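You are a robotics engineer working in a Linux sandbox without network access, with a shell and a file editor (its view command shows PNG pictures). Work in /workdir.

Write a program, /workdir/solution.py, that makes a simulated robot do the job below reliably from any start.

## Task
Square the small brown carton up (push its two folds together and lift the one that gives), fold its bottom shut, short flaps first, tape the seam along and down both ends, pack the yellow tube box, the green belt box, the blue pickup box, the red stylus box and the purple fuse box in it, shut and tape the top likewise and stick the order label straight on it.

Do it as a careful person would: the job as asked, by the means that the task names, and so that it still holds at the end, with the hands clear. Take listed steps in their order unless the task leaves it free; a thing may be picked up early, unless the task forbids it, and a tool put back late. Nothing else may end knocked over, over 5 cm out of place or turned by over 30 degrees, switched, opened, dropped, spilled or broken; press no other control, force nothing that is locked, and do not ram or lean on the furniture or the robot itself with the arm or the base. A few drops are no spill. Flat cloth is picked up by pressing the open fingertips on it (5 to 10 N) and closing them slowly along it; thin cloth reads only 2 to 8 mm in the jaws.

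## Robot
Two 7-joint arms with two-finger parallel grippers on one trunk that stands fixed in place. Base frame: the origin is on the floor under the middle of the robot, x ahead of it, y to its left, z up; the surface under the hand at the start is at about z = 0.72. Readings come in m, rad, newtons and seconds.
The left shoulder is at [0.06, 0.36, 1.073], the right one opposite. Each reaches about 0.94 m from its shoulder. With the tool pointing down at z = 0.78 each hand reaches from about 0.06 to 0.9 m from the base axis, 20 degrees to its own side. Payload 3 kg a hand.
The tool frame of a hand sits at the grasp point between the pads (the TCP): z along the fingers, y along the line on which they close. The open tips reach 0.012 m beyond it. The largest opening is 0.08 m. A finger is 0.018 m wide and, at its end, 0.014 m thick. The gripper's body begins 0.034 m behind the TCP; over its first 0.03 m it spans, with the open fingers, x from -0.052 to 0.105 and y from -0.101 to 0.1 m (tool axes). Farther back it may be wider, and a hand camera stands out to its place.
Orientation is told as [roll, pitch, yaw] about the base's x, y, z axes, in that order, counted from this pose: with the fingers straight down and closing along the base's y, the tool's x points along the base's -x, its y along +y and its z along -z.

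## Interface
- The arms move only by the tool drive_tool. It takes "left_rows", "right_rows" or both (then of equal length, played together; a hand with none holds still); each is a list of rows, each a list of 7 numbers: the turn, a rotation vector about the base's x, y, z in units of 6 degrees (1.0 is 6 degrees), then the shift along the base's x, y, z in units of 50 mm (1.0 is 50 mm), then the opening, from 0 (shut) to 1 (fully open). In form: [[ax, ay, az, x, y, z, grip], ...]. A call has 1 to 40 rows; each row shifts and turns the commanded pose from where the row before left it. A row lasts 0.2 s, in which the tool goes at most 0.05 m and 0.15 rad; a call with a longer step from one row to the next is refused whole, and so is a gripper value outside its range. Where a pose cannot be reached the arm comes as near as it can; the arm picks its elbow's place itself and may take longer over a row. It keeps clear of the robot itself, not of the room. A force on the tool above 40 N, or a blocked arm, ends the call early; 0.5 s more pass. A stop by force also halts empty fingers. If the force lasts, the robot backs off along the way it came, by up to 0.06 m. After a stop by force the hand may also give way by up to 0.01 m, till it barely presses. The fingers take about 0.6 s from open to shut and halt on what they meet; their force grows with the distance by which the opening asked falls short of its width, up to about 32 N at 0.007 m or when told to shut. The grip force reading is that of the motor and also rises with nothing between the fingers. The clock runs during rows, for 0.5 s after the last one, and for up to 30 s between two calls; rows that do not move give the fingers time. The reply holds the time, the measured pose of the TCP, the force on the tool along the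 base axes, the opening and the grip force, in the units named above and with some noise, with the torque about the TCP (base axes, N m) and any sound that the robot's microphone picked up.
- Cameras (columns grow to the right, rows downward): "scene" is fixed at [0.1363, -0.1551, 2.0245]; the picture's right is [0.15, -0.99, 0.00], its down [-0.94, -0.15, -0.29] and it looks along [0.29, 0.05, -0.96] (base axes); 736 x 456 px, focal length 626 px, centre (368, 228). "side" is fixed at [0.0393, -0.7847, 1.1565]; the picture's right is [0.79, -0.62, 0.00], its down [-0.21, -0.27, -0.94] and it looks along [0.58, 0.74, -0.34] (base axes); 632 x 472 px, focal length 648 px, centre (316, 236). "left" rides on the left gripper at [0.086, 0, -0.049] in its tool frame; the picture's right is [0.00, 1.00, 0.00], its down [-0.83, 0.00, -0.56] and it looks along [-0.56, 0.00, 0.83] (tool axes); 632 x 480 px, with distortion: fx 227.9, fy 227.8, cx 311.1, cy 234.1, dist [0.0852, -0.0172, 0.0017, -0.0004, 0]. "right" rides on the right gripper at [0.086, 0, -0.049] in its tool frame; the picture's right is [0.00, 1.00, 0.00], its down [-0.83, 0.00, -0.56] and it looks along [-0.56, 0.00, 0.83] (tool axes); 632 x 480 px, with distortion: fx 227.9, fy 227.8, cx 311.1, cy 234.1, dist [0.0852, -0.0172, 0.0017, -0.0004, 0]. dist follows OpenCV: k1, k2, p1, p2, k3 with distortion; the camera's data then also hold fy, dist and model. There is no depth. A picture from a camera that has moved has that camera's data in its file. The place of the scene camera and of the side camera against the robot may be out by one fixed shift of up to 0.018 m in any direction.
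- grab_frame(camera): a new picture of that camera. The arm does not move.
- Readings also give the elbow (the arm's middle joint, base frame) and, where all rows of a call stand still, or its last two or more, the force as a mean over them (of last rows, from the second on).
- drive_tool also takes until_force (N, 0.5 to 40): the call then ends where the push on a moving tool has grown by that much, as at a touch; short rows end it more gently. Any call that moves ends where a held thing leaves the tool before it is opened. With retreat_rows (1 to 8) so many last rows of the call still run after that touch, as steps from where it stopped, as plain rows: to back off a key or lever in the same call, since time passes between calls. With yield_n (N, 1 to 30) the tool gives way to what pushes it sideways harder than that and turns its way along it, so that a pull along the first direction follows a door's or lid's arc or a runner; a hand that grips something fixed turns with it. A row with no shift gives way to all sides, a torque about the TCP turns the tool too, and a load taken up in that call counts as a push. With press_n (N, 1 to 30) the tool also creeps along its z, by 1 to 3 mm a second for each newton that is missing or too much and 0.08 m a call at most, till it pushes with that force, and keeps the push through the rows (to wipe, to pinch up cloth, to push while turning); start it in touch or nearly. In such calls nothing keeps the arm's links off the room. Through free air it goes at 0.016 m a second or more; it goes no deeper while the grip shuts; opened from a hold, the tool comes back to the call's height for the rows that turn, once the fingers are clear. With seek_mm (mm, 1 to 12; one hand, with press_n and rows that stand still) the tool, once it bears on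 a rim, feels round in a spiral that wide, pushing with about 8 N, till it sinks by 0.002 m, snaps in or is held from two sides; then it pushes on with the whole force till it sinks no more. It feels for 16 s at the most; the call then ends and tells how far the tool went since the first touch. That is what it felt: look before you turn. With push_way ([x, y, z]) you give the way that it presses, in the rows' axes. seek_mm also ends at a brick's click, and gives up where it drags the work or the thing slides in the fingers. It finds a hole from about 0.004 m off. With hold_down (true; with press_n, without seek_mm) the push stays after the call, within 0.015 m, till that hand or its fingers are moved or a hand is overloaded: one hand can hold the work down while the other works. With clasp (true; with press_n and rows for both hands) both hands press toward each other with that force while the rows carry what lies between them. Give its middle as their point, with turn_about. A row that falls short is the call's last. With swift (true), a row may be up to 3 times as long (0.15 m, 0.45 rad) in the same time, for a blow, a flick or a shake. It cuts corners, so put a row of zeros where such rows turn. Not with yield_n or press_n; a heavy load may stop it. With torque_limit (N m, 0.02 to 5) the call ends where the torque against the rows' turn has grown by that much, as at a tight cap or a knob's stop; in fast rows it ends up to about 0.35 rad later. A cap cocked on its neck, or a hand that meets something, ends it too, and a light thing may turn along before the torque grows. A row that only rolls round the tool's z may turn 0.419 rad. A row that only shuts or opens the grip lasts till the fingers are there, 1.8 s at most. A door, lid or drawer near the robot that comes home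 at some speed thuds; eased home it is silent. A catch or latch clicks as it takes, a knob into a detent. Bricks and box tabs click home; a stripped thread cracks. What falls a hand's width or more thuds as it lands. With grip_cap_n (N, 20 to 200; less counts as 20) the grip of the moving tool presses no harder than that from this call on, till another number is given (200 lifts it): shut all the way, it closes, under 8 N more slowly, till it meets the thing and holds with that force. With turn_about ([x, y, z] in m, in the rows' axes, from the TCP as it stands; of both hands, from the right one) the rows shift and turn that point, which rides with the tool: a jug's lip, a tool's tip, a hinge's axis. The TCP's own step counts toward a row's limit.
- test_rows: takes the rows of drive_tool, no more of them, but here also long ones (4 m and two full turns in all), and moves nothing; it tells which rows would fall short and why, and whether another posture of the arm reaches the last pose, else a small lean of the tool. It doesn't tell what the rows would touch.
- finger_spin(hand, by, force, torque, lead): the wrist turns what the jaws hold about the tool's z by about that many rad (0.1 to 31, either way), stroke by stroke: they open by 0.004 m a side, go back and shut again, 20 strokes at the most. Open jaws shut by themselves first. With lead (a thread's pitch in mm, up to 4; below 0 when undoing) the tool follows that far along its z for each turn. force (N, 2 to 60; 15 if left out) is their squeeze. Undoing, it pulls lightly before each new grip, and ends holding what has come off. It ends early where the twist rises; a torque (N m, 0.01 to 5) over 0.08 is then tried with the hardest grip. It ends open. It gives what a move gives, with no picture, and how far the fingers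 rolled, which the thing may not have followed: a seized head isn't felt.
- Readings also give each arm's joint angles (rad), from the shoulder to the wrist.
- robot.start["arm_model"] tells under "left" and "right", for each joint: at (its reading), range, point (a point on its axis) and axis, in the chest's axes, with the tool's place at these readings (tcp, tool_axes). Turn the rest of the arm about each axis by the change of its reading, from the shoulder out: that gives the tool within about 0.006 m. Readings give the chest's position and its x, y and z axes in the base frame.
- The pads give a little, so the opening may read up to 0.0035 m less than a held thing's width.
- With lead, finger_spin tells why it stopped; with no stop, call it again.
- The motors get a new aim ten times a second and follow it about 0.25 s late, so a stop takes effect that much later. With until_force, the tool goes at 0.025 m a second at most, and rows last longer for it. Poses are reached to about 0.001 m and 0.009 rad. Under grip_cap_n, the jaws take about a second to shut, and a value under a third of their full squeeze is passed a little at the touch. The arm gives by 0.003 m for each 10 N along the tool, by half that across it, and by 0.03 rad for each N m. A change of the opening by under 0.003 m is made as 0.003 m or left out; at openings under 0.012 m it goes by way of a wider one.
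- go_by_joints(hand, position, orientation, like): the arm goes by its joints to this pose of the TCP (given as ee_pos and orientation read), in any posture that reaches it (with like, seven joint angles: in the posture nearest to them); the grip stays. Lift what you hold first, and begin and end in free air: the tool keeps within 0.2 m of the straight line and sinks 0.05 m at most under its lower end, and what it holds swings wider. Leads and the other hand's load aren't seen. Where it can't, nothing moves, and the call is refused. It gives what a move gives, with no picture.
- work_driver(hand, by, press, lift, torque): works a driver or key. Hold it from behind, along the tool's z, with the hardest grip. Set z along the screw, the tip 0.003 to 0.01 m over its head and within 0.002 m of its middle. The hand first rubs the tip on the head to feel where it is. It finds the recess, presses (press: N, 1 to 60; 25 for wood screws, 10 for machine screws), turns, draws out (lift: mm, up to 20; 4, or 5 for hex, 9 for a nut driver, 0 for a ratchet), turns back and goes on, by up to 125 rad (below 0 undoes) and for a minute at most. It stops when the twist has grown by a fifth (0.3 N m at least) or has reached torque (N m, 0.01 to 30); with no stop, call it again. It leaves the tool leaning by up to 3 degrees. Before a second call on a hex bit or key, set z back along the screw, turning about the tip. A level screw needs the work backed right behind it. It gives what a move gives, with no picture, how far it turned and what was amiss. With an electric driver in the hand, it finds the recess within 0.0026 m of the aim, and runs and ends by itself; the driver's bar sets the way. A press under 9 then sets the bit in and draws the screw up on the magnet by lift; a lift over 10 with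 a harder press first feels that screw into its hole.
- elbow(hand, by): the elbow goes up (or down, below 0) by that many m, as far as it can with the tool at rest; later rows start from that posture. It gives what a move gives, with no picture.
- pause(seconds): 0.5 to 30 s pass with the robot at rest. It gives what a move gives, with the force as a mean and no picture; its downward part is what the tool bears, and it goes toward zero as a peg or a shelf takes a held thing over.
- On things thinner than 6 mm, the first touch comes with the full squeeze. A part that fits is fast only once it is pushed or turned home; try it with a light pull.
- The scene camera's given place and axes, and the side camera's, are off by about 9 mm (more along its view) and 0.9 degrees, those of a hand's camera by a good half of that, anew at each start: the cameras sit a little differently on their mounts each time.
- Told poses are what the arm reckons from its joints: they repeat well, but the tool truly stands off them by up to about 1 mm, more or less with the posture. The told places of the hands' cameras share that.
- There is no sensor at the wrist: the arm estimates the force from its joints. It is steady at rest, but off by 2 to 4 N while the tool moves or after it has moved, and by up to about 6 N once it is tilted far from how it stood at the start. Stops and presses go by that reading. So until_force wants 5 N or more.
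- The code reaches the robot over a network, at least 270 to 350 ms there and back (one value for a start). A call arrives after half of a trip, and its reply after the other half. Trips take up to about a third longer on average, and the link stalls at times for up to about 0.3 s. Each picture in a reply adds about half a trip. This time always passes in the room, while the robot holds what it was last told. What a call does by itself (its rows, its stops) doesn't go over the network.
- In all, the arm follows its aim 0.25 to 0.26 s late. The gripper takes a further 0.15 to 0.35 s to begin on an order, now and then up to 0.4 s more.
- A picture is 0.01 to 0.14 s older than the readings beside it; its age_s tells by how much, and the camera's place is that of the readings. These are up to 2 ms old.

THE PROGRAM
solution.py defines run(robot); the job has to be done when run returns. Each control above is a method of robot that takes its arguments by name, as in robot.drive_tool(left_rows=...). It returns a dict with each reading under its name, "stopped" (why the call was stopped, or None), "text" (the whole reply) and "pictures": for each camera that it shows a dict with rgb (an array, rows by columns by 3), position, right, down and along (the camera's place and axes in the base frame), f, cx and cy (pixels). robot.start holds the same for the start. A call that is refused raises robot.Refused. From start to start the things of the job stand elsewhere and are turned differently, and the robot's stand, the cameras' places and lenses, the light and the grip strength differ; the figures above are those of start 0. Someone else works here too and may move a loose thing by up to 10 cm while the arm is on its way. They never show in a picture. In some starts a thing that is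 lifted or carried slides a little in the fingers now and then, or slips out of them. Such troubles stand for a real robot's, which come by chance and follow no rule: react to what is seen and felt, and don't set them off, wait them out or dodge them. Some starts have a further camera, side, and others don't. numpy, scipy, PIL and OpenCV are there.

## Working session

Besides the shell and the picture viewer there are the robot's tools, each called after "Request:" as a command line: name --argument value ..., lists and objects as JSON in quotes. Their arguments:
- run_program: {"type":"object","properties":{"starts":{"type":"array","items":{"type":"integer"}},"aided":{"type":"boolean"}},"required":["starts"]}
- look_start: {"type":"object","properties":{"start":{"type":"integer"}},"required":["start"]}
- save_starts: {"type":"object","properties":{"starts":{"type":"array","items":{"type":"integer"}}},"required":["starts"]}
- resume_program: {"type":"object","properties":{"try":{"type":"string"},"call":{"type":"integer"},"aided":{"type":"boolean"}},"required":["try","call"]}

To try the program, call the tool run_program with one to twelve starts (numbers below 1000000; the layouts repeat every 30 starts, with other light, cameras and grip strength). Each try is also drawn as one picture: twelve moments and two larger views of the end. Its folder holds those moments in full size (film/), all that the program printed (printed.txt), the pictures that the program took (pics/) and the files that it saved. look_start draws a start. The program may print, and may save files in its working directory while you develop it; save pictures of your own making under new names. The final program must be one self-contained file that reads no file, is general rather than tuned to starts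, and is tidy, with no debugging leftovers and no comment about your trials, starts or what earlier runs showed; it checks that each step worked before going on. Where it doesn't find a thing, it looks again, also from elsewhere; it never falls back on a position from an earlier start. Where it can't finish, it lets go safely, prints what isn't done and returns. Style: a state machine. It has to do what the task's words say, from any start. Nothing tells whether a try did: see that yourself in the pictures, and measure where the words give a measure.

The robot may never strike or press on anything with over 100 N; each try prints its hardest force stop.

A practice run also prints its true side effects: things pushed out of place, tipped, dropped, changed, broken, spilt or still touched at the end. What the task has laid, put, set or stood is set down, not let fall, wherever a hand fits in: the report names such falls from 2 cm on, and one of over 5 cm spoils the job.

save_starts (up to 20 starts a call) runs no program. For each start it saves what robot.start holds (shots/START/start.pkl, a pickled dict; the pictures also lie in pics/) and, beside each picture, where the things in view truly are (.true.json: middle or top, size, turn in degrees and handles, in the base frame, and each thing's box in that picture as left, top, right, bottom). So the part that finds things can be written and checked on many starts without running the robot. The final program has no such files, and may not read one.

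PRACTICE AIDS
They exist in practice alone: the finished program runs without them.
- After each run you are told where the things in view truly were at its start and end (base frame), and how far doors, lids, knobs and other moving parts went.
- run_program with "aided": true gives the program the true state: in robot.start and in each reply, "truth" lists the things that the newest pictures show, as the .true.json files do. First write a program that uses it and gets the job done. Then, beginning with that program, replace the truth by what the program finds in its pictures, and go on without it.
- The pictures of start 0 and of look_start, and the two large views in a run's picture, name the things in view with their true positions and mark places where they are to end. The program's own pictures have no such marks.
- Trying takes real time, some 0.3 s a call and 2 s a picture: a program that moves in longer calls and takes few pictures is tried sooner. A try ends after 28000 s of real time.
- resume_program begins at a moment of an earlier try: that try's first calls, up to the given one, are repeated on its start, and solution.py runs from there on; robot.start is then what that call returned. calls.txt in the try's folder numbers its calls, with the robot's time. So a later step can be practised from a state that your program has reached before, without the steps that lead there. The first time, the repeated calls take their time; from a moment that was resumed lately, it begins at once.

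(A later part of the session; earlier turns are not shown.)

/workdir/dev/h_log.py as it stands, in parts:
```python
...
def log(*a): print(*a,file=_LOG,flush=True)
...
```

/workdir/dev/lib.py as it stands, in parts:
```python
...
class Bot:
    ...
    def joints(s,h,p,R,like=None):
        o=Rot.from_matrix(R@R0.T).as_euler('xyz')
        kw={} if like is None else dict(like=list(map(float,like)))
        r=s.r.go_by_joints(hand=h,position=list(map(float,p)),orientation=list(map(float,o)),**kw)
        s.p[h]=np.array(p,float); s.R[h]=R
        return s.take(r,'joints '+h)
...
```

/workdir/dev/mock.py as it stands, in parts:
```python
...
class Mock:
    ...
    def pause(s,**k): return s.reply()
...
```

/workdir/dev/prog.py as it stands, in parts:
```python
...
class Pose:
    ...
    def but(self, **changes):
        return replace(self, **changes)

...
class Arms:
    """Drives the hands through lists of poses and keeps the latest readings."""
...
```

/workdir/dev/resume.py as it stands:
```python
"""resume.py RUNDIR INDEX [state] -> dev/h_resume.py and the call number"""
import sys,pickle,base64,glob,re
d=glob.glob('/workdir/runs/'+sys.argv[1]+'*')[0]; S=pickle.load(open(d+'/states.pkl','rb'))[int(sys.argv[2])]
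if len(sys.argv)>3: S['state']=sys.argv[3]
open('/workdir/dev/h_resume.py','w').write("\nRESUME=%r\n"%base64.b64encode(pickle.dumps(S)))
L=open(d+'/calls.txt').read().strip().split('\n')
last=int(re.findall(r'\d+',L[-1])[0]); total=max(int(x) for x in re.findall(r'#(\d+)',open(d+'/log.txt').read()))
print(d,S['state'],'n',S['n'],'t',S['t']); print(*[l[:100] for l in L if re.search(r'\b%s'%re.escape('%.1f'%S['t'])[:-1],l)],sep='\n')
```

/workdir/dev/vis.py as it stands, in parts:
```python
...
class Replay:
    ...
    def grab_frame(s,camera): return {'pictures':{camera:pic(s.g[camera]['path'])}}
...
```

```bash
cd /workdir; for r in 78 80 60; do sed -n '/\] tape t=/,/\] inspect_tape/p' runs/082_start$r/log.txt | python3 -c "
import sys,re
T=re.sub(r'\n  #\d+ ~',' |',sys.stdin.read())
for l in T.split('\n'):
    m=re.search(r'roller l(\S+) n(\S+) u(\S+)',l)
    if 'tape t=' in l: print(l)
    if m and abs(float(m[1]))<50 and float(m[3])<60 and float(m[2])>-60: print(re.sub(r' [a-z]{2,3}-?\d+(?= |$)','',l).replace('0.','.')[:290])
"; done
```

```text
[13] tape t=196 inverted 0.481 -0.112 y112.6 s2 [90 89 89 85]
  #73 t227 drive r[.5521,-.0961,1.0704]F[3,2,4]w.022  heard: rip C[.505,-.18,.841]y23t90 | re[-.0,-1.0,2.2][-.3,.1,-.3] roller l-1.4 n-49.1 u13.2 Fn-3.3 Fz3.9 Tz-.01 gun[29,-17,13] G38
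  #74 t234 drive l[.4596,-.0633,.9009]F[0,-1,16]w.0799 r[.4662,-.1323,1.0709]F[2,2,7]w.022  heard: rip C[.505,-.18,.841]y23t90 | le[-.3,-1.0,7.6][-.8,-.2,-.0] re[-.1,-1.4,2.8][-.1,.2,-.3] roller l-1.3 n41.2 u13.4 Fn-2.4 Fz6.6 Tz.07 gun[29,-18,13] G37
  #75 t239 drive r[.2512,-.2189,.9988]F[1,1,-2]w.022  heard: rip C[.505,-.18,.841]y23t90 | re[.3,-.9,.1][.1,.2,-.1] roller l-.9 n122.4 u-1.2 Fn-1.5 Fz-2.5 Tz.28 gun[29,-17,12] G37
  #76 t244 drive r[.3074,-.1953,.9963]F[3,1,-1]w.023  heard: rip C[.515,-.182,.841]y26t90 | re[.4,-.7,.2][.2,-.2,-.3] roller l-1.0 n121.2 u-47.5 Fn-2.8 Fz-1.2 Tz.20 gun[29,-15,12] G39
[14] inspect_tape t=271 inverted 0.481 -0.112 y112.6 s2 [90 89 89 85]
[17] tape t=294 inverted 0.488 -0.117 y115.9 s3 [90 89 89 77]
  #105 t331 drive r[.5581,-.0935,1.0703]F[2,3,4]w.022  heard: rip C[.515,-.183,.841]y26t90 | re[.7,.9,2.9][.2,.4,.2] roller l1.5 n-5.0 u14.1 Fn-3.5 Fz4.2 Tz.10 gun[29,-17,12] G39
  #106 t338 drive l[.4631,-.0671,.9008]F[-1,-1,22]w.0799 r[.4742,-.134,1.0704]F[3,2,8]w.022  heard: rip C[.515,-.184,.841]y26t90 | le[-.8,.7,7.5][-.2,-.1,.2] re[.4,1.0,3.1][.0,.4,.4] roller l1.1 n4.4 u13.8 Fn-3.4 Fz7.9 Tz.16 gun[29,-17,13] G39
  #107 t343 drive r[.2647,-.232,.9983]F[1,2,-2]w.022  heard: rip C[.515,-.183,.841]y26t90 | re[.7,1.4,-.0][-.2,.4,.1] roller l1.1 n121.6 u-2.0 Fn-2.1 Fz-1.5 Tz.24 gun[28,-18,12] G39
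  #108 t347 drive r[.3199,-.2051,.9955]F[2,1,-2]w.0241  heard: rip C[.515,-.184,.841]y26t90 | re[1.5,1.8,.0][.1,.2,.4] roller l1.9 n12.4 u-48.2 Fn-2.2 Fz-2.1 Tz.13 gun[29,-12,13] G39
[18] inspect_tape t=374 inverted 0.488 -0.117 y115.9 s3 [90 89 89 77]
[35] tape t=640 upright 0.450 -0.120 y119.8 s-3 [89 90 85 91]
  #241 t672 drive r[.5176,-.0923,1.0042]F[3,2,8]w.022  heard: rip C[.487,-.181,.775]y-150t90 | re[.1,-.6,2.8][.2,-.5,-.3] roller l-.6 n-51.4 u13.6 Fn-3.9 Fz7.5 Tz.09 gun[29,-18,10] G39
  #242 t680 drive l[.4244,-.073,.8343]F[-1,-1,22]w.0799 r[.4368,-.1375,1.0045]F[4,3,11]w.022  heard: rip, rip C[.487,-.181,.775]y-150t90 | le[1.2,.2,7.5][-.4,-.3,-.1] re[.0,.5,3.3][.1,-.1,-.2] roller l.6 n39.5 u13.8 Fn-5.2 Fz11.2 Tz.24 gun[29,-17,10] G39
  #243 t685 drive r[.237,-.2564,.9313]F[2,1,-2]w.022  heard: rip C[.487,-.181,.775]y-150t90 | re[-.6,-.3,-.8][-.1,-.0,-.2] roller l-.6 n122.7 u-1.8 Fn-2.3 Fz-1.9 Tz.34 gun[29,-17,11] G39
  #244 t689 drive r[.2896,-.2259,.9295]F[2,1,-3]w.0238  heard: rip, snap, rip C[.487,-.181,.775]y-150t90 | re[-1.0,-.1,.2][.2,-.6,-.1] roller l-.0 n121.2 u-47.1 Fn-2.3 Fz-2.6 Tz.35 gun[29,-12,10] G38
[36] inspect_tape t=715 upright 0.450 -0.120 y119.8 s-3 [89 90 85 91]
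[9] tape t=130 inverted 0.479 0.036 y110.8 s2 [90 88 89 85]
[13] tape t=177 inverted 0.478 0.040 y110.7 s2 [90 88 89 85]
  #77 t222 drive r[.5494,.0544,1.0715]F[3,1,0]w.022  heard: rip C[.499,-.026,.841]y21t90 | re[.1,-.9,2.9][-.1,.3,.1] roller l-.7 n-48.9 u14.1 Fn-2.9 Fz-.1 Tz.17 gun[29,-17,13] G41
  #78 t229 drive l[.4596,.0888,.9018]F[-2,-2,5]w.08 r[.4624,.022,1.0722]F[3,0,4]w.022  heard: rip C[.499,-.026,.841]y21t90 | le[1.1,-2.0,8.5][-.3,-.0,-.2] re[.1,-.4,3.8][.1,-.1,.1] roller l-.2 n39.8 u14.3 Fn-3.1 Fz3.7 Tz.30 gun[29,-17,12] G41
  #79 t236 drive r[.2438,-.0589,.9993]F[1,0,-4]w.022  heard: rip C[.499,-.026,.841]y21t90 | re[-.1,-1.5,.4][-.3,.2,-.1] roller l-2.0 n123.2 u-1.4 Fn-1.2 Fz-4.2 Tz.27 gun[28,-17,12] G41
  #80 t240 drive r[.3008,-.0363,.9969]F[0,-1,-5]w.0239  heard: rip C[.518,-.026,.844]y28t91 | re[-.1,-.4,.5][.1,-.2,.1] roller l-.1 n121.6 u-47.2 Fn.0 Fz-4.6 Tz.16 gun[30,-14,12] G26
[14] inspect_tape t=265 inverted 0.478 0.040 y110.7 s2 [90 88 89 85]
[17] tape t=294 inverted 0.489 0.035 y118.0 s2 [90 90 86 77]
  #110 t328 drive r[.5569,.0608,1.0715]F[2,0,1]w.022  heard: rip C[.519,-.03,.841]y28t90 | re[-.4,.3,2.6][-.1,.1,-.1] roller l.5 n-49.3 u13.7 Fn-1.6 Fz.9 Tz.33 gun[28,-17,10] G43
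  #111 t336 drive l[.464,.083,.9011]F[1,-2,27]w.08 r[.4744,.0177,1.072]F[2,-2,1]w.022  heard: rip C[.519,-.029,.841]y28t90 | le[.3,.5,7.8][-.3,-.2,.0] re[-.8,.8,3.2][-.1,-.1,-.2] roller l.6 n4.2 u13.7 Fn-1.5 Fz.8 Tz.34 gun[29,-17,10] G43
  #112 t342 drive r[.2682,-.0885,.9987]F[0,0,-8]w.022  heard: rip C[.519,-.029,.841]y28t90 | re[.0,1.2,-.4][-.3,.3,-.1] roller l.6 n122.3 u-2.4 Fn-.4 Fz-7.5 Tz.20 gun[28,-17,10] G43
  #113 t346 drive r[.3226,-.0598,.997]F[1,0,-8]w.0245  heard: rip C[.519,-.029,.841]y28t90 | re[.5,1.3,.3][.0,-.4,.0] roller l.4 n119.8 u-47.2 Fn-.9 Fz-8.5 Tz.12 gun[30,-12,10] G28
[18] inspect_tape t=375 inverted 0.489 0.035 y118.0 s2 [90 90 86 77]
[39] tape t=715 upright 0.454 0.028 y119.1 s-3 [90 90 85 91]
  #288 t748 drive r[.5211,.0553,1.0042]F[1,0,1]w.022  heard: rip C[.49,-.034,.776]y-150t90 | re[-.2,-.1,1.6][.3,-.2,-.3] roller l.7 n-5.7 u12.5 Fn-.9 Fz1.1 Tz.15 gun[28,-18,9] G43
  #289 t757 drive l[.4275,.0768,.8343]F[1,2,27]w.0794 r[.4393,.0103,1.0046]F[2,1,2]w.022  heard: rip, rip C[.49,-.033,.777]y-150t91 | le[.2,1.6,7.5][-.0,-.0,-.2] re[-.7,.2,2.1][.3,.1,-.1] roller l1.4 n4.2 u12.6 Fn-2.3 Fz1.8 Tz.29 gun[28,-18,10] G43
  #290 t765 drive r[.2379,-.1056,.9325]F[-1,0,-7]w.022  heard: rip C[.49,-.033,.777]y-150t91 | re[-.5,.2,-.2][.0,-.0,.0] roller l.6 n122.3 u-1.1 Fn.4 Fz-7.1 Tz.23 gun[28,-18,10] G42
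  #291 t769 drive r[.2911,-.0758,.9309]F[-1,1,-7]w.0245  heard: rip, snap, rip C[.49,-.033,.777]y-150t91 | re[-1.0,.1,.5][.4,-.3,-.3] roller l.7 n121.3 u-46.8 Fn.4 Fz-6.6 Tz.17 gun[30,-12,10] G28
[40] inspect_tape t=799 upright 0.454 0.028 y119.1 s-3 [90 90 85 91]
[9] tape t=130 inverted 0.508 -0.113 y106.9 s2 [90 89 89 85]
  #50 t162 drive r[.5809,-.1004,1.0698]F[5,2,5]w.022  heard: rip C[.527,-.182,.841]y18t90 | re[.4,-.3,1.7][-.0,-.4,.1] roller l-.9 n-51.5 u12.6 Fn-5.2 Fz4.8 Tz.34 gun[28,-17,10] G45
  #51 t169 drive l[.4923,-.0633,.9008]F[-2,1,17]w.08 r[.4918,-.1277,1.0703]F[5,1,7]w.022  heard: rip C[.527,-.183,.841]y18t90 | le[-.4,-2.5,7.5][-.2,-.1,-.1] re[.3,-.5,2.4][-.1,-.2,.1] roller l-1.2 n39.3 u12.8 Fn-4.9 Fz6.8 Tz.53 gun[28,-18,10] G45
  #52 t174 drive r[.2686,-.1928,.9974]F[2,2,-4]w.022  heard: rip C[.527,-.183,.841]y18t90 | re[-.2,-.3,-1.3][-.0,-.2,.1] roller l-.2 n121.8 u-1.8 Fn-2.3 Fz-3.6 Tz.52 gun[28,-17,10] G45
  #53 t178 drive r[.3268,-.1752,.9961]F[1,2,-4]w.0245  heard: rip C[.527,-.183,.841]y18t90 | re[-.1,-.4,.1][.0,-.5,.3] roller l-.3 n12.8 u-47.3 Fn-1.7 Fz-4.1 Tz.30 gun[30,-11,11] G31
[10] inspect_tape t=209 inverted 0.508 -0.113 y106.9 s2 [90 89 89 85]
[28] tape t=490 upright 0.498 -0.116 y110.8 s-3 [89 90 85 91]
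  #197 t523 drive r[.5696,-.0995,1.0033]F[4,3,5]w.022  heard: rip C[.526,-.183,.775]y-159t90 | re[-.1,.4,1.8][.3,.4,-.1] roller l1.8 n-49.3 u13.0 Fn-5.0 Fz5.4 Tz.26 gun[29,-17,10] G45
  #198 t530 drive l[.48,-.0674,.8344]F[-1,1,20]w.08 r[.4827,-.1321,1.0039]F[3,1,5]w.022  heard: rip C[.526,-.183,.775]y-159t90 | le[.8,-1.5,7.6][-.4,-.1,.2] re[-.0,.8,2.5][.1,.4,.1] roller l1.5 n4.9 u13.2 Fn-3.5 Fz5.3 Tz.41 gun[28,-17,11] G45
  #199 t535 drive r[.2672,-.2183,.9311]F[2,2,-4]w.022  heard: rip C[.526,-.183,.775]y-159t90 | re[-.4,.4,-1.0][.2,.3,.1] roller l1.3 n122.7 u-2.4 Fn-2.5 Fz-4.4 Tz.52 gun[28,-17,10] G46
  #200 t539 drive r[.3254,-.1962,.9289]F[1,2,-4]w.0245  heard: rip, snap, rip C[.526,-.183,.775]y-159t90 | re[.6,.8,-.6][.3,-.1,.0] roller l1.3 n12.6 u-48.2 Fn-1.6 Fz-3.8 Tz.33 gun[30,-12,10] G30
[29] inspect_tape t=568 upright 0.498 -0.116 y110.8 s-3 [89 90 85 91]
```

```bash
cd /workdir; for d in runs/082_* runs/076_*; do python3 - $d <<'EOF'
import sys,re
d=sys.argv[1]
T=re.sub(r'\n  #\d+ ~',' |',open(d+'/log.txt').read()).split('\n')
J={l.split()[0]:l for l in open(d+'/joints.txt')}
for i,l in enumerate(T):
    m=re.search(r'#(\d+) t\d+ drive l(\[[^]]*\])F(\[[^]]*\]).* r\[.*(C\[[^]]*\]y-?\d+).* le(\[[^]]*\]).*roller l(\S+) n(\S+)',l)
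    if m and 30<float(m[7])<50 and abs(float(m[6]))<20:
        c2=re.search(r'C\[[^]]*\]y-?\d+',T[i+2])
        print(d[5:],m[1],m[3],m[5],m[4].replace('0.','.'),c2 and c2[0].replace('0.','.'),re.findall(r'\[[^]]*\]',J[m[1]])[0].replace(' ',''),re.findall(r'\[[^]]*\]',J[m[1]])[2].replace(' ',''))
EOF
done
```

```text
082_start19 73 [3,0,23] [0.2,0.5,7.3] C[.503,-.028,.841]y22 C[.503,-.028,.841]y22 [2.29,-0.6,-2.02,2.74,-0.52,-0.34,-0.59] [0.25,0.47,1.31]
082_start19 212 [6,0,24] [0.8,-0.2,7.5] C[.496,-.027,.775]y-150 C[.496,-.027,.775]y-150 [2.2,-1.07,-2.01,2.47,-2.57,0.31,1.25] [0.29,0.55,1.19]
082_start60 51 [-2,1,17] [-0.4,-2.5,7.5] C[.527,-.183,.841]y18 C[.527,-.183,.841]y18 [-0.31,0.72,1.1,2.37,0.36,-0.25,-1.2] [0.31,0.36,1.28]
082_start60 198 [-1,1,20] [0.8,-1.5,7.6] C[.526,-.183,.775]y-159 C[.526,-.183,.775]y-159 [0.46,0.66,0.11,2.26,-0.79,-0.58,0.16] [0.29,0.24,1.27]
082_start63 72 [0,-2,25] [0.2,1.1,7.6] C[.468,-.027,.841]y31 C[.468,-.027,.841]y31 [2.33,-0.51,-1.74,2.89,0.24,-0.48,-0.88] [0.23,0.43,1.34]
082_start63 233 [3,-1,24] [-0.0,0.1,7.6] C[.442,-.05,.775]y-144 C[.442,-.05,.775]y-144 [2.38,-0.82,-1.95,2.6,-2.41,0.43,1.52] [0.3,0.48,1.27]
082_start74 71 [-1,2,18] [1.6,-0.8,7.7] C[.504,-.129,.841]y22 None [2.79,-0.55,-2.22,2.57,-0.34,-0.39,-0.49] [0.28,0.37,1.32]
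082_start78 74 [0,-1,16] [-0.3,-1.0,7.6] C[.505,-.18,.841]y23 C[.515,-.182,.841]y26 [0.65,0.45,-0.09,2.35,-0.93,-0.58,0.42] [0.23,0.24,1.32]
082_start78 106 [-1,-1,22] [-0.8,0.7,7.5] C[.515,-.184,.841]y26 C[.515,-.184,.841]y26 [-0.34,0.73,0.99,2.12,-2.37,0.08,1.56] [0.31,0.38,1.28]
082_start78 242 [-1,-1,22] [1.2,0.2,7.5] C[.487,-.181,.775]y-150 C[.487,-.181,.775]y-150 [2.16,1.04,-1.18,2.34,2.44,0.81,-1.77] [-0.04,0.08,1.21]
082_start80 78 [-2,-2,5] [1.1,-2.0,8.5] C[.499,-.026,.841]y21 C[.518,-.026,.844]y28 [2.24,-0.65,-1.93,2.75,-0.33,-0.28,-0.78] [0.25,0.48,1.31]
082_start80 111 [1,-2,27] [0.3,0.5,7.8] C[.519,-.029,.841]y28 C[.519,-.029,.841]y28 [2.17,-0.87,-1.93,2.43,-2.29,0.11,1.1] [0.27,0.53,1.25]
082_start80 289 [1,2,27] [0.2,1.6,7.5] C[.49,-.033,.777]y-150 C[.49,-.033,.777]y-150 [2.2,-1.07,-2.01,2.48,-2.57,0.3,1.24] [0.29,0.55,1.19]
082_start85 56 [-2,0,21] [-0.4,1.1,7.3] C[.467,-.074,.841]y31 C[.467,-.074,.841]y31 [0.58,0.21,-0.07,2.75,-0.68,-0.57,0.19] [0.19,0.28,1.36]
082_start85 206 [2,3,26] [-0.7,-0.7,7.8] C[.442,-.073,.775]y-143 C[.442,-.073,.775]y-143 [2.44,-0.87,-1.94,2.57,-2.35,0.51,1.52] [0.31,0.47,1.25]
082_start88 78 [1,0,14] [1.9,0.2,7.8] C[.598,-.131,.841]y1 C[.598,-.131,.841]y1 [-0.57,0.98,1.12,2.08,-0.26,0.29,-1.13] [0.34,0.45,1.22]
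082_start88 229 [-4,1,14] [-0.3,-0.3,7.5] C[.613,-.142,.775]y179 C[.616,-.141,.775]y180 [-0.54,1.25,1.08,1.93,-0.66,0.34,-0.96] [0.37,0.46,1.14]
076_start1005 92 [-1,2,14] [1.0,-1.2,5.5] C[.533,-.038,.841]y19 C[.533,-.038,.841]y19 [2.27,-0.72,-1.95,2.62,-0.3,-0.17,-0.87] [0.27,0.49,1.29]
076_start1005 279 [0,0,18] [-0.7,1.5,5.5] C[.53,-.042,.775]y-158 C[.53,-.042,.775]y-158 [-0.75,0.99,1.0,2.24,-2.48,0.02,1.13] [0.32,0.51,1.21]
076_start60 297 [0,2,15] [-0.3,1.1,5.5] C[.529,-.182,.775]y-159 C[.534,-.181,.775]y-158 [0.38,0.66,0.18,2.26,-0.79,-0.56,0.11] [0.3,0.25,1.27]
076_start61 44 [-3,2,12] [0.3,0.6,5.5] C[.592,-.042,.841]y-1 C[.592,-.042,.841]y-1 [0.31,0.39,0.03,2.09,1.19,0.8,-2.19] [0.25,0.3,1.33]
076_start61 222 [0,0,13] [0.2,1.8,5.6] C[.609,-.048,.775]y-179 C[.609,-.048,.775]y-179 [-0.08,0.6,0.48,2.06,1.1,0.55,-2.22] [0.3,0.34,1.29]
076_start63 67 [-1,-1,18] [-1.6,0.6,5.6] C[.464,-.027,.841]y29 C[.465,-.027,.841]y29 [2.29,-0.54,-1.7,2.89,0.29,-0.45,-0.96] [0.23,0.44,1.34]
076_start63 197 [0,0,13] [-0.3,0.4,5.6] C[.449,-.065,.775]y-145 C[.449,-.065,.775]y-145 [-0.81,-0.88,1.87,2.62,2.3,0.73,-1.74] [-0.06,0.12,1.26]
076_start66 57 [-3,0,12] [-0.3,0.8,6.6] C[.598,-.181,.841]y-2 C[.599,-.181,.841]y-2 [-0.44,1.04,1.1,1.94,-0.32,0.34,-1.08] [0.35,0.42,1.2]
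076_start66 254 [-3,1,12] [1.0,-1.0,6.1] C[.604,-.192,.775]y180 C[.605,-.192,.775]y180 [-0.25,1.03,0.92,1.9,0.05,0.22,-1.38] [0.36,0.37,1.19]
076_start72 74 [-2,1,15] [-1.0,0.0,5.5] C[.553,-.051,.841]y11 C[.554,-.051,.841]y11 [2.36,-0.7,-1.87,2.45,0.63,0.05,-1.73] [0.27,0.46,1.3]
076_start72 244 [-1,0,16] [1.4,-0.1,5.6] C[.559,-.056,.775]y-168 C[.559,-.056,.775]y-168 [-0.16,0.51,0.68,2.26,1.6,0.32,-2.5] [0.28,0.34,1.32]
076_start74 66 [1,3,13] [1.0,-0.2,5.8] C[.504,-.126,.841]y23 C[.504,-.126,.841]y23 [2.79,-0.55,-2.2,2.59,-0.29,-0.39,-0.51] [0.28,0.37,1.32]
076_start74 90 [3,3,15] [1.3,-0.4,5.6] C[.504,-.127,.841]y23 C[.504,-.127,.841]y23 [2.81,-0.54,-2.22,2.58,-0.27,-0.4,-0.51] [0.28,0.36,1.32]
076_start74 124 [0,3,13] [1.2,-0.3,5.9] C[.504,-.129,.841]y23 C[.504,-.128,.841]y23 [0.38,0.4,0.08,2.46,-0.94,-0.57,0.3] [0.24,0.28,1.33]
076_start74 252 [0,3,14] [1.0,-0.1,5.5] C[.491,-.127,.775]y-152 C[.491,-.127,.775]y-152 [2.04,0.81,-1.14,2.44,2.41,0.79,-2.03] [0.01,0.1,1.27]
076_start74 276 [1,5,16] [-1.3,0.3,5.4] C[.492,-.128,.775]y-152 C[.492,-.128,.775]y-152 [2.06,0.84,-1.16,2.44,2.41,0.82,-2.0] [0.0,0.1,1.26]
076_start78 62 [-1,-1,10] [-0.8,-0.8,5.8] C[.502,-.18,.841]y22 C[.555,-.184,.843]y40 [0.59,0.45,-0.03,2.36,-0.93,-0.56,0.39] [0.24,0.25,1.32]
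076_start78 136 [0,0,17] [-0.6,-0.1,5.5] C[.557,-.188,.841]y39 C[.557,-.188,.841]y39 [-0.26,0.71,0.99,2.11,-2.29,0.28,1.7] [0.31,0.36,1.28]
076_start78 276 [0,-2,14] [1.0,0.3,5.7] C[.493,-.176,.775]y-152 C[.494,-.176,.775]y-152 [2.08,0.94,-1.14,2.33,2.41,0.79,-1.88] [-0.01,0.08,1.23]
076_start80 50 [-2,-2,15] [-1.1,0.9,5.7] C[.509,-.03,.841]y22 C[.556,-.034,.843]y38 [2.31,-0.61,-2.01,2.72,-0.48,-0.31,-0.61] [0.26,0.47,1.31]
076_start85 51 [-1,0,16] [-1.1,-1.6,5.5] C[.466,-.076,.841]y30 C[.47,-.074,.841]y31 [0.57,0.22,-0.06,2.74,-0.7,-0.58,0.2] [0.19,0.28,1.36]
076_start85 259 [-2,-1,12] [-0.2,0.2,5.3] C[.439,-.062,.775]y-145 C[.442,-.06,.775]y-145 [-0.7,-1.05,1.84,2.67,2.33,0.86,-1.61] [-0.11,0.11,1.21]
076_start88 104 [-2,-2,9] [-0.3,-0.4,5.7] C[.597,-.093,.841]y1 C[.598,-.093,.841]y1 [-0.52,0.73,1.03,2.13,0.43,0.34,-1.67] [0.31,0.42,1.28]
076_start88 129 [0,-1,13] [1.0,-0.6,5.7] C[.598,-.097,.841]y1 C[.598,-.097,.841]y1 [-0.64,0.92,1.13,2.14,-0.12,0.28,-1.26] [0.32,0.46,1.24]
076_start88 290 [-2,0,9] [-0.0,0.9,5.6] C[.614,-.141,.775]y179 C[.614,-.141,.775]y179 [-0.54,1.25,1.08,1.93,-0.65,0.34,-0.96] [0.36,0.46,1.14]
```

```bash
cd /workdir; python3 dev/resume.py 082_start80 13; sed -n '45,62p' runs/082_start80/calls.txt | cut -c1-150; cat dev/h_o2.py; cat dev/h_t3.py | head -30; cat build.sh
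```

```text
/workdir/runs/082_start80 tape n 62 t 177.2
61 177.2 s drive_tool
62 177.6 s grab_frame
45 139.2 s go_by_joints
46 139.6 s grab_frame
47 141.6 s drive_tool
48 145.4 s drive_tool
49 148.2 s drive_tool
50 152.5 s drive_tool
51 155.6 s drive_tool
52 158.2 s drive_tool
53 161.9 s drive_tool
54 163.1 s go_by_joints
55 163.4 s grab_frame
56 163.9 s grab_frame
57 166.6 s drive_tool
58 173.1 s drive_tool
59 174.5 s drive_tool
60 174.8 s grab_frame
61 177.2 s drive_tool
62 177.6 s grab_frame

STOP_AT=('stow_gun',None); MAX_TROUBLES=1; STEPWISE=()

EXPS=[(-0.046,28,0.006,0.024,0.15),(-0.023,21,0.006,0.02,0.07),(0.0,21,0.006,0.02,0.15)]
def _tape(self):
    arms, carton = self.arms, self.carton
    def go(*p,**o): arms.move(right=list(p),**o)
    for k,(side,slope,d0,d1,speed) in enumerate(EXPS):
        def at(*place, **how): return gun_pose(carton, self.gun_slide, *place, **how)+carton.left*side
        self.take_gun()
        go(at(-0.135, 0.04, 97, speed=FAST, wait=0.2)); self.gun_slide=self.eyes.find_gun_slide()
        go(at(-0.127, -0.03, 97, speed=0.12), at(-0.12, -0.064, 97, speed=SLOW), at(0.008 - END_WALL, -0.064, 97, speed=0.03), at(0.026 - END_WALL, -0.006, 97, speed=0.06), at(-0.105, 0.018, 97))
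        go(at(-0.088, 0.018, 88), at(-0.085, 0.009, 87, speed=GENTLE), at(-0.05, 0.009, 86))
        if k==0:
            pin = arms.aim["left"].but(opening=OPEN)
            arms.move([pin + Z * 0.05, pin + Z * 0.07 + carton.left * 0.14, side_pin(carton, 0.05) + carton.left * 0.04, None, side_pin(carton, 0.01, speed=SLOW), side_pin(carton, -0.008, speed=GENTLE)],[None, None, None, at(0.04, 0.0085, 85, speed=SLOW)])
        go(at(0.097, 0.008, 82), at(0.112, 0.009, 72), at(0.124, 0.006, 52, speed=SLOW), at(0.122, -0.003, 30, speed=SLOW,wait=0.2))
        log('reach',[(s,arms.reaches('right',[at(0.122,-0.003,s),at(END_WALL-0.02,-0.052,s)])) for s in (16,18,20,22)])
        go(at(0.122,-0.003,slope,wait=0.2))
        go(at(END_WALL - d0, -0.004, slope, speed=0.03), at(END_WALL - d1, -0.052, slope, speed=speed, wait=0.2))
        go(at(0.112, -0.048, 40), at(0.122, -0.05, 55))
        go(at(0.16, -0.035, 55, speed=0.15), at(0.16, 0.1, 80, speed=0.15),self.gun_beside())
        self.return_gun()
    arms.move([side_pin(carton, 0.06) + carton.left * 0.03]); arms.travel(lookout(carton, 1, 0.2))
    self.strips[carton.posture]=3
    return 'inspect_tape'
Job.tape=_tape; _traced('tape')
#!/bin/bash
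# build.sh [dev hook files...] -> solution.py ; prog.py is always the plain program
cd /workdir; cat src/[0-6]*.py > dev/prog.py; cat dev/prog.py "$@" > solution.py; python3 -m py_compile solution.py
```

```bash
cd /workdir; cat > dev/h_t4.py <<'EOF'

_mv=Arms.move
def _mv2(self,left=None,right=None,**o):
    r=_mv(self,left,right,**o)
    if self.robot.state=='tape':
        log('   left',self.reading['left_wrist_force'],self.reading['left_ee_pos'],self.reading['left_joint angles'])
        if left and right and len(left)==6:
            for k in range(2):
                self.reading.update(self.robot.pause(seconds=1)); log('   left',self.reading['left_wrist_force'],self.reading['left_ee_pos'])
            for cam in ('scene','left'): self.robot.grab_frame(camera=cam)
            _mv(self,[self.aim['left'].but(wait=0.8)],press_n=24,push_way=[0,0,-1],hold_down=True); log(self.reading['text'])
    return r
Arms.move=_mv2
STOP_AT=('stow_gun',None); MAX_TROUBLES=0
EOF
./build.sh dev/h_log.py dev/h_cmp.py dev/h_resume.py dev/h_t4.py
```

```text
(no output)
```

Request:
resume_program --try "082_start80" --call 61 --aided true

```text
start 80: the program ran to its end; ended at 290 s after 37 calls; force stops 0; side effects: none; picture: runs/083_start80/film.png
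truly, at the start (base frame, m): small brown carton middle [0.485, 0.118, 0.732], turned -90.0 degrees; yellow tube box middle [0.635, 0.305, 0.747], turned -90.0 degrees; small brown carton inside top [0.448, 0.117, 0.801], turned -90.0 degrees; green belt box middle [0.555, 0.305, 0.741], turned -90.0 degrees; blue pickup box middle [0.47, 0.35, 0.747], turned -90.0 degrees; red stylus box middle [0.47, 0.27, 0.743], turned -90.0 degrees; purple fuse box middle [0.39, 0.305, 0.741], turned -90.0 degrees; order label middle [0.573, -0.208, 0.805], turned -90.0 degrees; small brown carton back wall middle [0.485, -0.017, 0.74], turned to 178.0 degrees (shut 90.0, open 0.0); small brown carton back bottom flap middle [0.407, -0.017, 0.74], turned to 0.0 degrees (shut 90.0, open 0.0); small brown carton back top flap middle [0.563, -0.017, 0.74], turned to 0.0 degrees (shut 90.0, open 0.0); small brown carton right bottom flap middle [0.411, -0.05, 0.734], turned to -0.0 degrees (shut 90.0, open 0.0); packing job board middle [0.51, 0.0, 0.725], turned -90.0 degrees; label feeder middle [0.611, -0.208, 0.767], turned -90.0 degrees; small brown carton front bottom flap middle [0.407, 0.118, 0.732], turned to 0.0 degrees (shut 90.0, open 0.0); small brown carton front top flap middle [0.563, 0.118, 0.732], turned to 0.0 degrees (shut 90.0, open 0.0)
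truly, at the end (base frame, m): small brown carton middle [0.492, -0.027, 0.841], turned 21.0 degrees; yellow tube box middle [0.635, 0.305, 0.747], turned -90.0 degrees; small brown carton inside top [0.468, 0.038, 0.879], turned 21.0 degrees; green belt box middle [0.555, 0.305, 0.741], turned -90.0 degrees; blue pickup box middle [0.47, 0.35, 0.747], turned -90.0 degrees; red stylus box middle [0.47, 0.27, 0.743], turned -90.0 degrees; purple fuse box middle [0.39, 0.305, 0.741], turned -90.0 degrees; order label middle [0.573, -0.208, 0.805], turned -90.0 degrees; small brown carton back bottom flap middle [0.461, 0.073, 0.885], turned to 88.9 degrees (shut 90.0, open 0.0); small brown carton front bottom flap middle [0.48, 0.005, 0.885], turned to 89.0 degrees (shut 90.0, open 0.0); small brown carton back wall middle [0.449, 0.105, 0.841], turned to 92.7 degrees (shut 90.0, open 0.0); small brown carton right bottom flap middle [0.533, 0.064, 0.881], turned to 89.6 degrees (shut 90.0, open 0.0); small brown carton left bottom flap middle [0.408, 0.014, 0.881], turned to 89.6 degrees (shut 90.0, open 0.0); small brown carton right wall middle [0.566, 0.075, 0.841], turned to 87.3 degrees (shut 90.0, open 0.0); small brown carton left wall middle [0.375, 0.003, 0.841], turned to 87.3 degrees (shut 90.0, open 0.0); small brown carton back top flap middle [0.449, 0.104, 0.764], turned to 1.7 degrees (shut 90.0, open 0.0)
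truly, parts that move: small brown carton back wall turns from 90 (shut) to 0 (open) degrees: 178 at the start, 55.4 to 178 on the way, 92.7 at the end; small brown carton back bottom flap turns from 90 (shut) to 0 (open) degrees: 0 at the start, -1.5 to 90.3 on the way, 88.9 at the end; small brown carton back top flap turns from 90 (shut) to 0 (open) degrees: 0 at the start, 0 to 1.7 on the way, 1.7 at the end; small brown carton right bottom flap turns from 90 (shut) to 0 (open) degrees: -0 at the start, -0 to 90 on the way, 89.6 at the end; small brown carton front bottom flap turns from 90 (shut) to 0 (open) degrees: 0 at the start, 0 to 90.4 on the way, 89 at the end; small brown carton front top flap turns from 90 (shut) to 0 (open) degrees: 0 at the start, 0 to 1.9 on the way, 1.3 at the end; small brown carton left bottom flap turns from 90 (shut) to 0 (open) degrees: 0 at the start, 0 to 90 on the way, 89.6 at the end; small brown carton left wall turns from 90 (shut) to 0 (open) degrees: 2 at the start, 2 to 124.6 on the way, 87.3 at the end
```

```bash
cd /workdir; sed -n '1,200p' runs/083_start80/log.txt | grep -v '~' | sed -E 's/ [a-z]{2,3}-?[0-9]+//g' | cut -c1-230 | sed -n '12,52p'
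```

```text
   left [1.2, -2.2, 6.2] [0.4119, 0.0129, 0.9028] [0.419, 0.11, 0.374, 2.452, -0.386, 0.545, 1.482]
  see find_gun [0.96, 0.96] 0s ([543.2, -316.4, 774.0], [-0.0, -0.0, 1.5])
  #70 t195 drive r[0.5521,-0.3158,0.8268]F[1,0,2]w0.044  C[0.5,-0.026,0.841]y21t90
   left [-0.6, -2.7, 8.1] [0.4119, 0.0128, 0.9028] [0.419, 0.11, 0.374, 2.452, -0.387, 0.545, 1.482]
  #71 t199 drive r[0.5518,-0.3162,0.769]F[0,0,2]w0.044  C[0.5,-0.026,0.841]y21t90
   left [0.1, -2.0, 7.0] [0.4119, 0.0129, 0.9028] [0.419, 0.11, 0.374, 2.452, -0.387, 0.545, 1.482]
  #72 t202 drive r[0.543,-0.3171,0.7711]F[1,-3,4]w0.0223  C[0.5,-0.026,0.841]y21t90
   left [0.2, -2.0, 7.2] [0.4118, 0.0129, 0.9028] [0.419, 0.11, 0.374, 2.452, -0.387, 0.545, 1.482]
  #73 t209 drive r[0.593,-0.1634,1.1059]F[0,0,-10]w0.022  C[0.5,-0.026,0.841]y21t90
   left [0.0, -2.7, 6.9] [0.4119, 0.0128, 0.9028] [0.419, 0.11, 0.374, 2.452, -0.387, 0.545, 1.482]
  #74 t212 drive r[0.6603,0.0969,1.0906]F[1,-1,-6]w0.022  C[0.5,-0.026,0.841]y21t90
   left [0.0, -1.2, 7.0] [0.4118, 0.0131, 0.9028] [0.419, 0.11, 0.374, 2.452, -0.386, 0.545, 1.482]
  see find_gun_sli [1.0] 0s [1.7, 0.0, -0.0]
  #76 t216 drive r[0.6326,0.0866,1.0705]F[1,0,-7]w0.022  heard: rip C[0.493,-0.028,0.847]y21t90
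   left [2.1, -1.5, 8.3] [0.4124, 0.0129, 0.9028] [0.419, 0.11, 0.372, 2.452, -0.387, 0.545, 1.482]
  #77 t220 drive r[0.5504,0.0559,1.0709]F[3,1,1]w0.022  heard: rip, rip C[0.492,-0.029,0.841]y21t90
   left [1.8, -1.3, 3.0] [0.4118, 0.0134, 0.901] [0.419, 0.113, 0.372, 2.452, -0.393, 0.546, 1.485]
  #78 t227 drive l[0.4595,0.089,0.9018]F[0,-1,6]w0.08 r[0.4635,0.0225,1.0713]F[1,2,4]w0.022  heard: rip C[0.492,-0.029,0.841]y21t90
   left [-0.5, -1.4, 6.1] [0.4595, 0.089, 0.9018] [2.241, -0.644, -1.929, 2.751, -0.323, -0.29, -0.775]
  #79 t228 pause  C[0.492,-0.029,0.841]y21t90
   left [-1.9, -1.3, 7.5] [0.4596, 0.0889, 0.9018]
  #80 t230 pause  C[0.492,-0.029,0.841]y21t90
   left [-1.9, -1.4, 7.5] [0.4596, 0.0888, 0.9018]
  #83 t233 drive l[0.4596,0.0887,0.9015]F[-4,-2,24]w0.08  C[0.493,-0.029,0.841]y21t90
t: 233.1
left_ee_pos: [0.4596, 0.0887, 0.9015]
left_orientation: [0.0, -0.794, -1.21]
left_wrist_force: [-3.6, -1.6, 23.8]
left_mean force: [-3.25, -1.72, 22.0]
left_still pressing with: 24
left_ft_torque: [-0.03, -0.11, 0.02]
left_gripper_width: 0.08
left_grasp_force: 0.0
left_joint angles: [2.244, -0.649, -1.934, 2.749, -0.325, -0.295, -0.778]
left_elbow: [0.2539, 0.4789, 1.307]
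right_ee_pos: [0.4633, 0.0224, 1.0713]
right_orientation: [-1.628, -1.482, -2.719]
right_wrist_force: [0.7, 1.3, 3.7]
right_mean force: [0.65, 1.52, 3.71]
right_ft_torque: [0.25, 0.31, 0.33]
right_gripper_width: 0.022
```

```bash
cd /workdir; sed -n '1,200p' runs/083_start80/log.txt | grep -v '~' | sed -E 's/ [a-z]{2,3}-?[0-9]+//g' | cut -c1-200 | grep -A30 '#84' | grep -v "^   left"; grep -h -B3 "\] inspect_flaps" runs/082*/log.txt | grep -E "drive l" | cut -c1-80;  grep -h -A1 "\] inspect_flaps" runs/082_start80/log.txt | cut -c1-120; cd dev; cat v_tape.py; python3 v_tape.py 082
```

```text
  #84 t240 drive r[0.2446,-0.0574,0.999]F[1,0,-7]w0.022  heard: rip, rip C[0.492,-0.029,0.841]y21t90
  #85 t244 drive r[0.3023,-0.0355,0.9965]F[0,0,-7]w0.0251  heard: rip C[0.493,-0.029,0.841]y21t90
  #86 t247 drive r[0.3367,-0.0246,1.1611]F[1,-1,-8]w0.0229  heard: snap C[0.493,-0.029,0.841]y21t90
  #87 t250 drive l[0.4489,0.1175,0.9621]F[-2,-3,1]w0.08 r[0.5927,-0.1634,1.106]F[0,0,-7]w0.0229  C[0.492,-0.027,0.841]y21t90
  #88 t252 drive l[0.4076,0.2259,1.0895]F[-1,-3,1]w0.08  C[0.492,-0.027,0.841]y21t90
  #89 t253 go_by l[0.4067,0.2272,1.0882]F[-1,-2,1]w0.08  C[0.492,-0.027,0.841]y21t90
  #90 t258 drive r[0.5609,-0.32,0.9998]F[1,-1,-2]w0.022  C[0.492,-0.027,0.841]y21t90
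  #91 t266 drive r[0.5407,-0.32,0.9692]F[2,-1,2]w0.0443  C[0.492,-0.027,0.841]y21t90
  #92 t267 drive r[0.5017,-0.28,1.0541]F[1,2,1]w0.0443  C[0.492,-0.027,0.841]y21t90
  #93 t270 go_by r[0.4996,-0.279,1.0553]F[2,0,0]w0.0443  C[0.492,-0.027,0.841]y21t90
[1] inspect_tape t=270 inverted 0.478 0.040 y110.7 s2 [90 88 89 85]
  #94 t273 drive l[0.5712,0.1587,1.0245]F[1,-2,1]w0.08 r[0.3845,-0.0779,1.0243]F[1,0,0]w0.08  C[0.492,-0.027,0.841]y21t90
  #95 t279 go_by l[0.5706,0.1583,1.0249]F[0,-2,1]w0.08  C[0.492,-0.027,0.841]y21t90
  see find_carton [0.74] 1s ('inverted', 'inverted', [0.2, -0.9], [-0.3, 1.2], [89, 88, 86, 84], [90, 90, 89, 89])
  #98 t283 drive l[0.4253,0.1803,1.0876]F[-1,-2,0]w0.08 r[0.5312,-0.1002,1.0883]F[0,0,1]w0.08  C[0.492,-0.027,0.841]y21t90
  #99 t290 go_by l[0.425,0.18,1.0876]F[-1,-2,-1]w0.08  C[0.492,-0.027,0.841]y21t90
  see taped [0.47, 0.47, 0.4, 0.33, 0.1, 0.09, 0.23, 0.19] 0s True
[2] stow_gun t=290 inverted 0.471 0.038 y110.7 s4 [89 88 86 84]
END t=290 grip 43.6
  #90 t291 drive l[0.4247,-0.1501,0.8994]F[-3,0,12]w0.0482  C[0.516,-0.183,0.841
  #58 t173 drive l[0.4117,0.0138,0.8997]F[0,-2,14]w0.0484  C[0.5,-0.025,0.841]y2
  #96 t291 drive l[0.4283,-0.0021,0.9008]F[-1,-1,18]w0.049  C[0.519,-0.03,0.841]
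[8] inspect_flaps t=126 inverted 0.479 0.034 y109.7 s2 [90 90 90 90]
  #40 t128 drive r[0.5459,-0.154,1.0873]F[0,-1,0]w0.0797  C[0.501,-0.029,0.841]y21t90 bbf90 bw93 fbf90 ftf0 lbf90 ltf0 l
--
[12] inspect_flaps t=173 inverted 0.478 0.040 y110.8 s2 [90 90 90 90]
  #59 t174 drive r[0.5493,-0.1467,1.0878]F[1,0,0]w0.08  C[0.5,-0.025,0.841]y21t90 bbf90 bw93 fbf90 ftf1 lbf90 ltf0 lw87 
--
[16] inspect_flaps t=291 inverted 0.489 0.033 y118.6 s4 [90 90 90 90]
  #97 t292 drive r[0.5842,-0.1423,1.0883]F[0,-2,1]w0.08  C[0.52,-0.03,0.841]y28t90 bbf89 bw93 fbf89 ftf3 lbf90 ltf0 lw87
--
[38] inspect_flaps t=711 upright 0.459 0.029 y117.7 s-3 [90 90 90 90]
  #275 t713 drive r[0.5512,-0.1458,1.0198]F[1,-2,-2]w0.0797  C[0.49,-0.031,0.775]y-150t89 bbf89 btf90 bw93 fbf89 ftf90 r
exec(open('/workdir/dev/vis.py').read())
def unrolled(c,lefts):
    s=np.arange(-0.19,0.1901,0.001); n=np.clip(s,-0.1035,0.1035); up=np.where(np.abs(s)>0.1035,0.1035-np.abs(s),0)+0.002
    along=azimuth(c.yaw-c.skew)
    return c.point()+n[:,None,None]*c.near+up[:,None,None]*Z+lefts[:,None]*along, s
ims=[]
for d in runs(*sys.argv[1:]):
    try: G=groups(d)
    except Exception: continue
    e,board=eyes_of(d)
    for gs in G:
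        if gs[0]['state']!='inspect_tape': continue
        V=look(e,gs); c=e.find_carton(V,unflat(gs[0]["carton"]),board); c.flaps=(90,)*4; P,s=unrolled(c,np.arange(-0.06,0.0601,0.001)); cols=[]
        for v,g in zip(V,gs):
            px=v.project(P).astype(np.float32); im=cv2.remap(cv2.imread(g['path']),px,None,cv2.INTER_LINEAR); ch=(sample(v.yellow,px)+sample(v.warm,px)); ch=np.clip((ch-np.median(ch[100:220,:25]))*250+80,0,255).astype(np.uint8)
            cols.append(np.hstack([np.clip(im*1.9,0,255).astype(np.uint8)]))
        o=np.where((s<0)[:,None,None],cols[0],cols[1]).copy(); cv2.putText(o,d.split('/')[-1].replace('start','')+':'+gs[0]['path'][-12:-9],(2,160),0,0.45,(0,255,0)); ims.append(o)
print(len(ims)); mont(ims,"/workdir/v/a.png",8,1.7)
17
```

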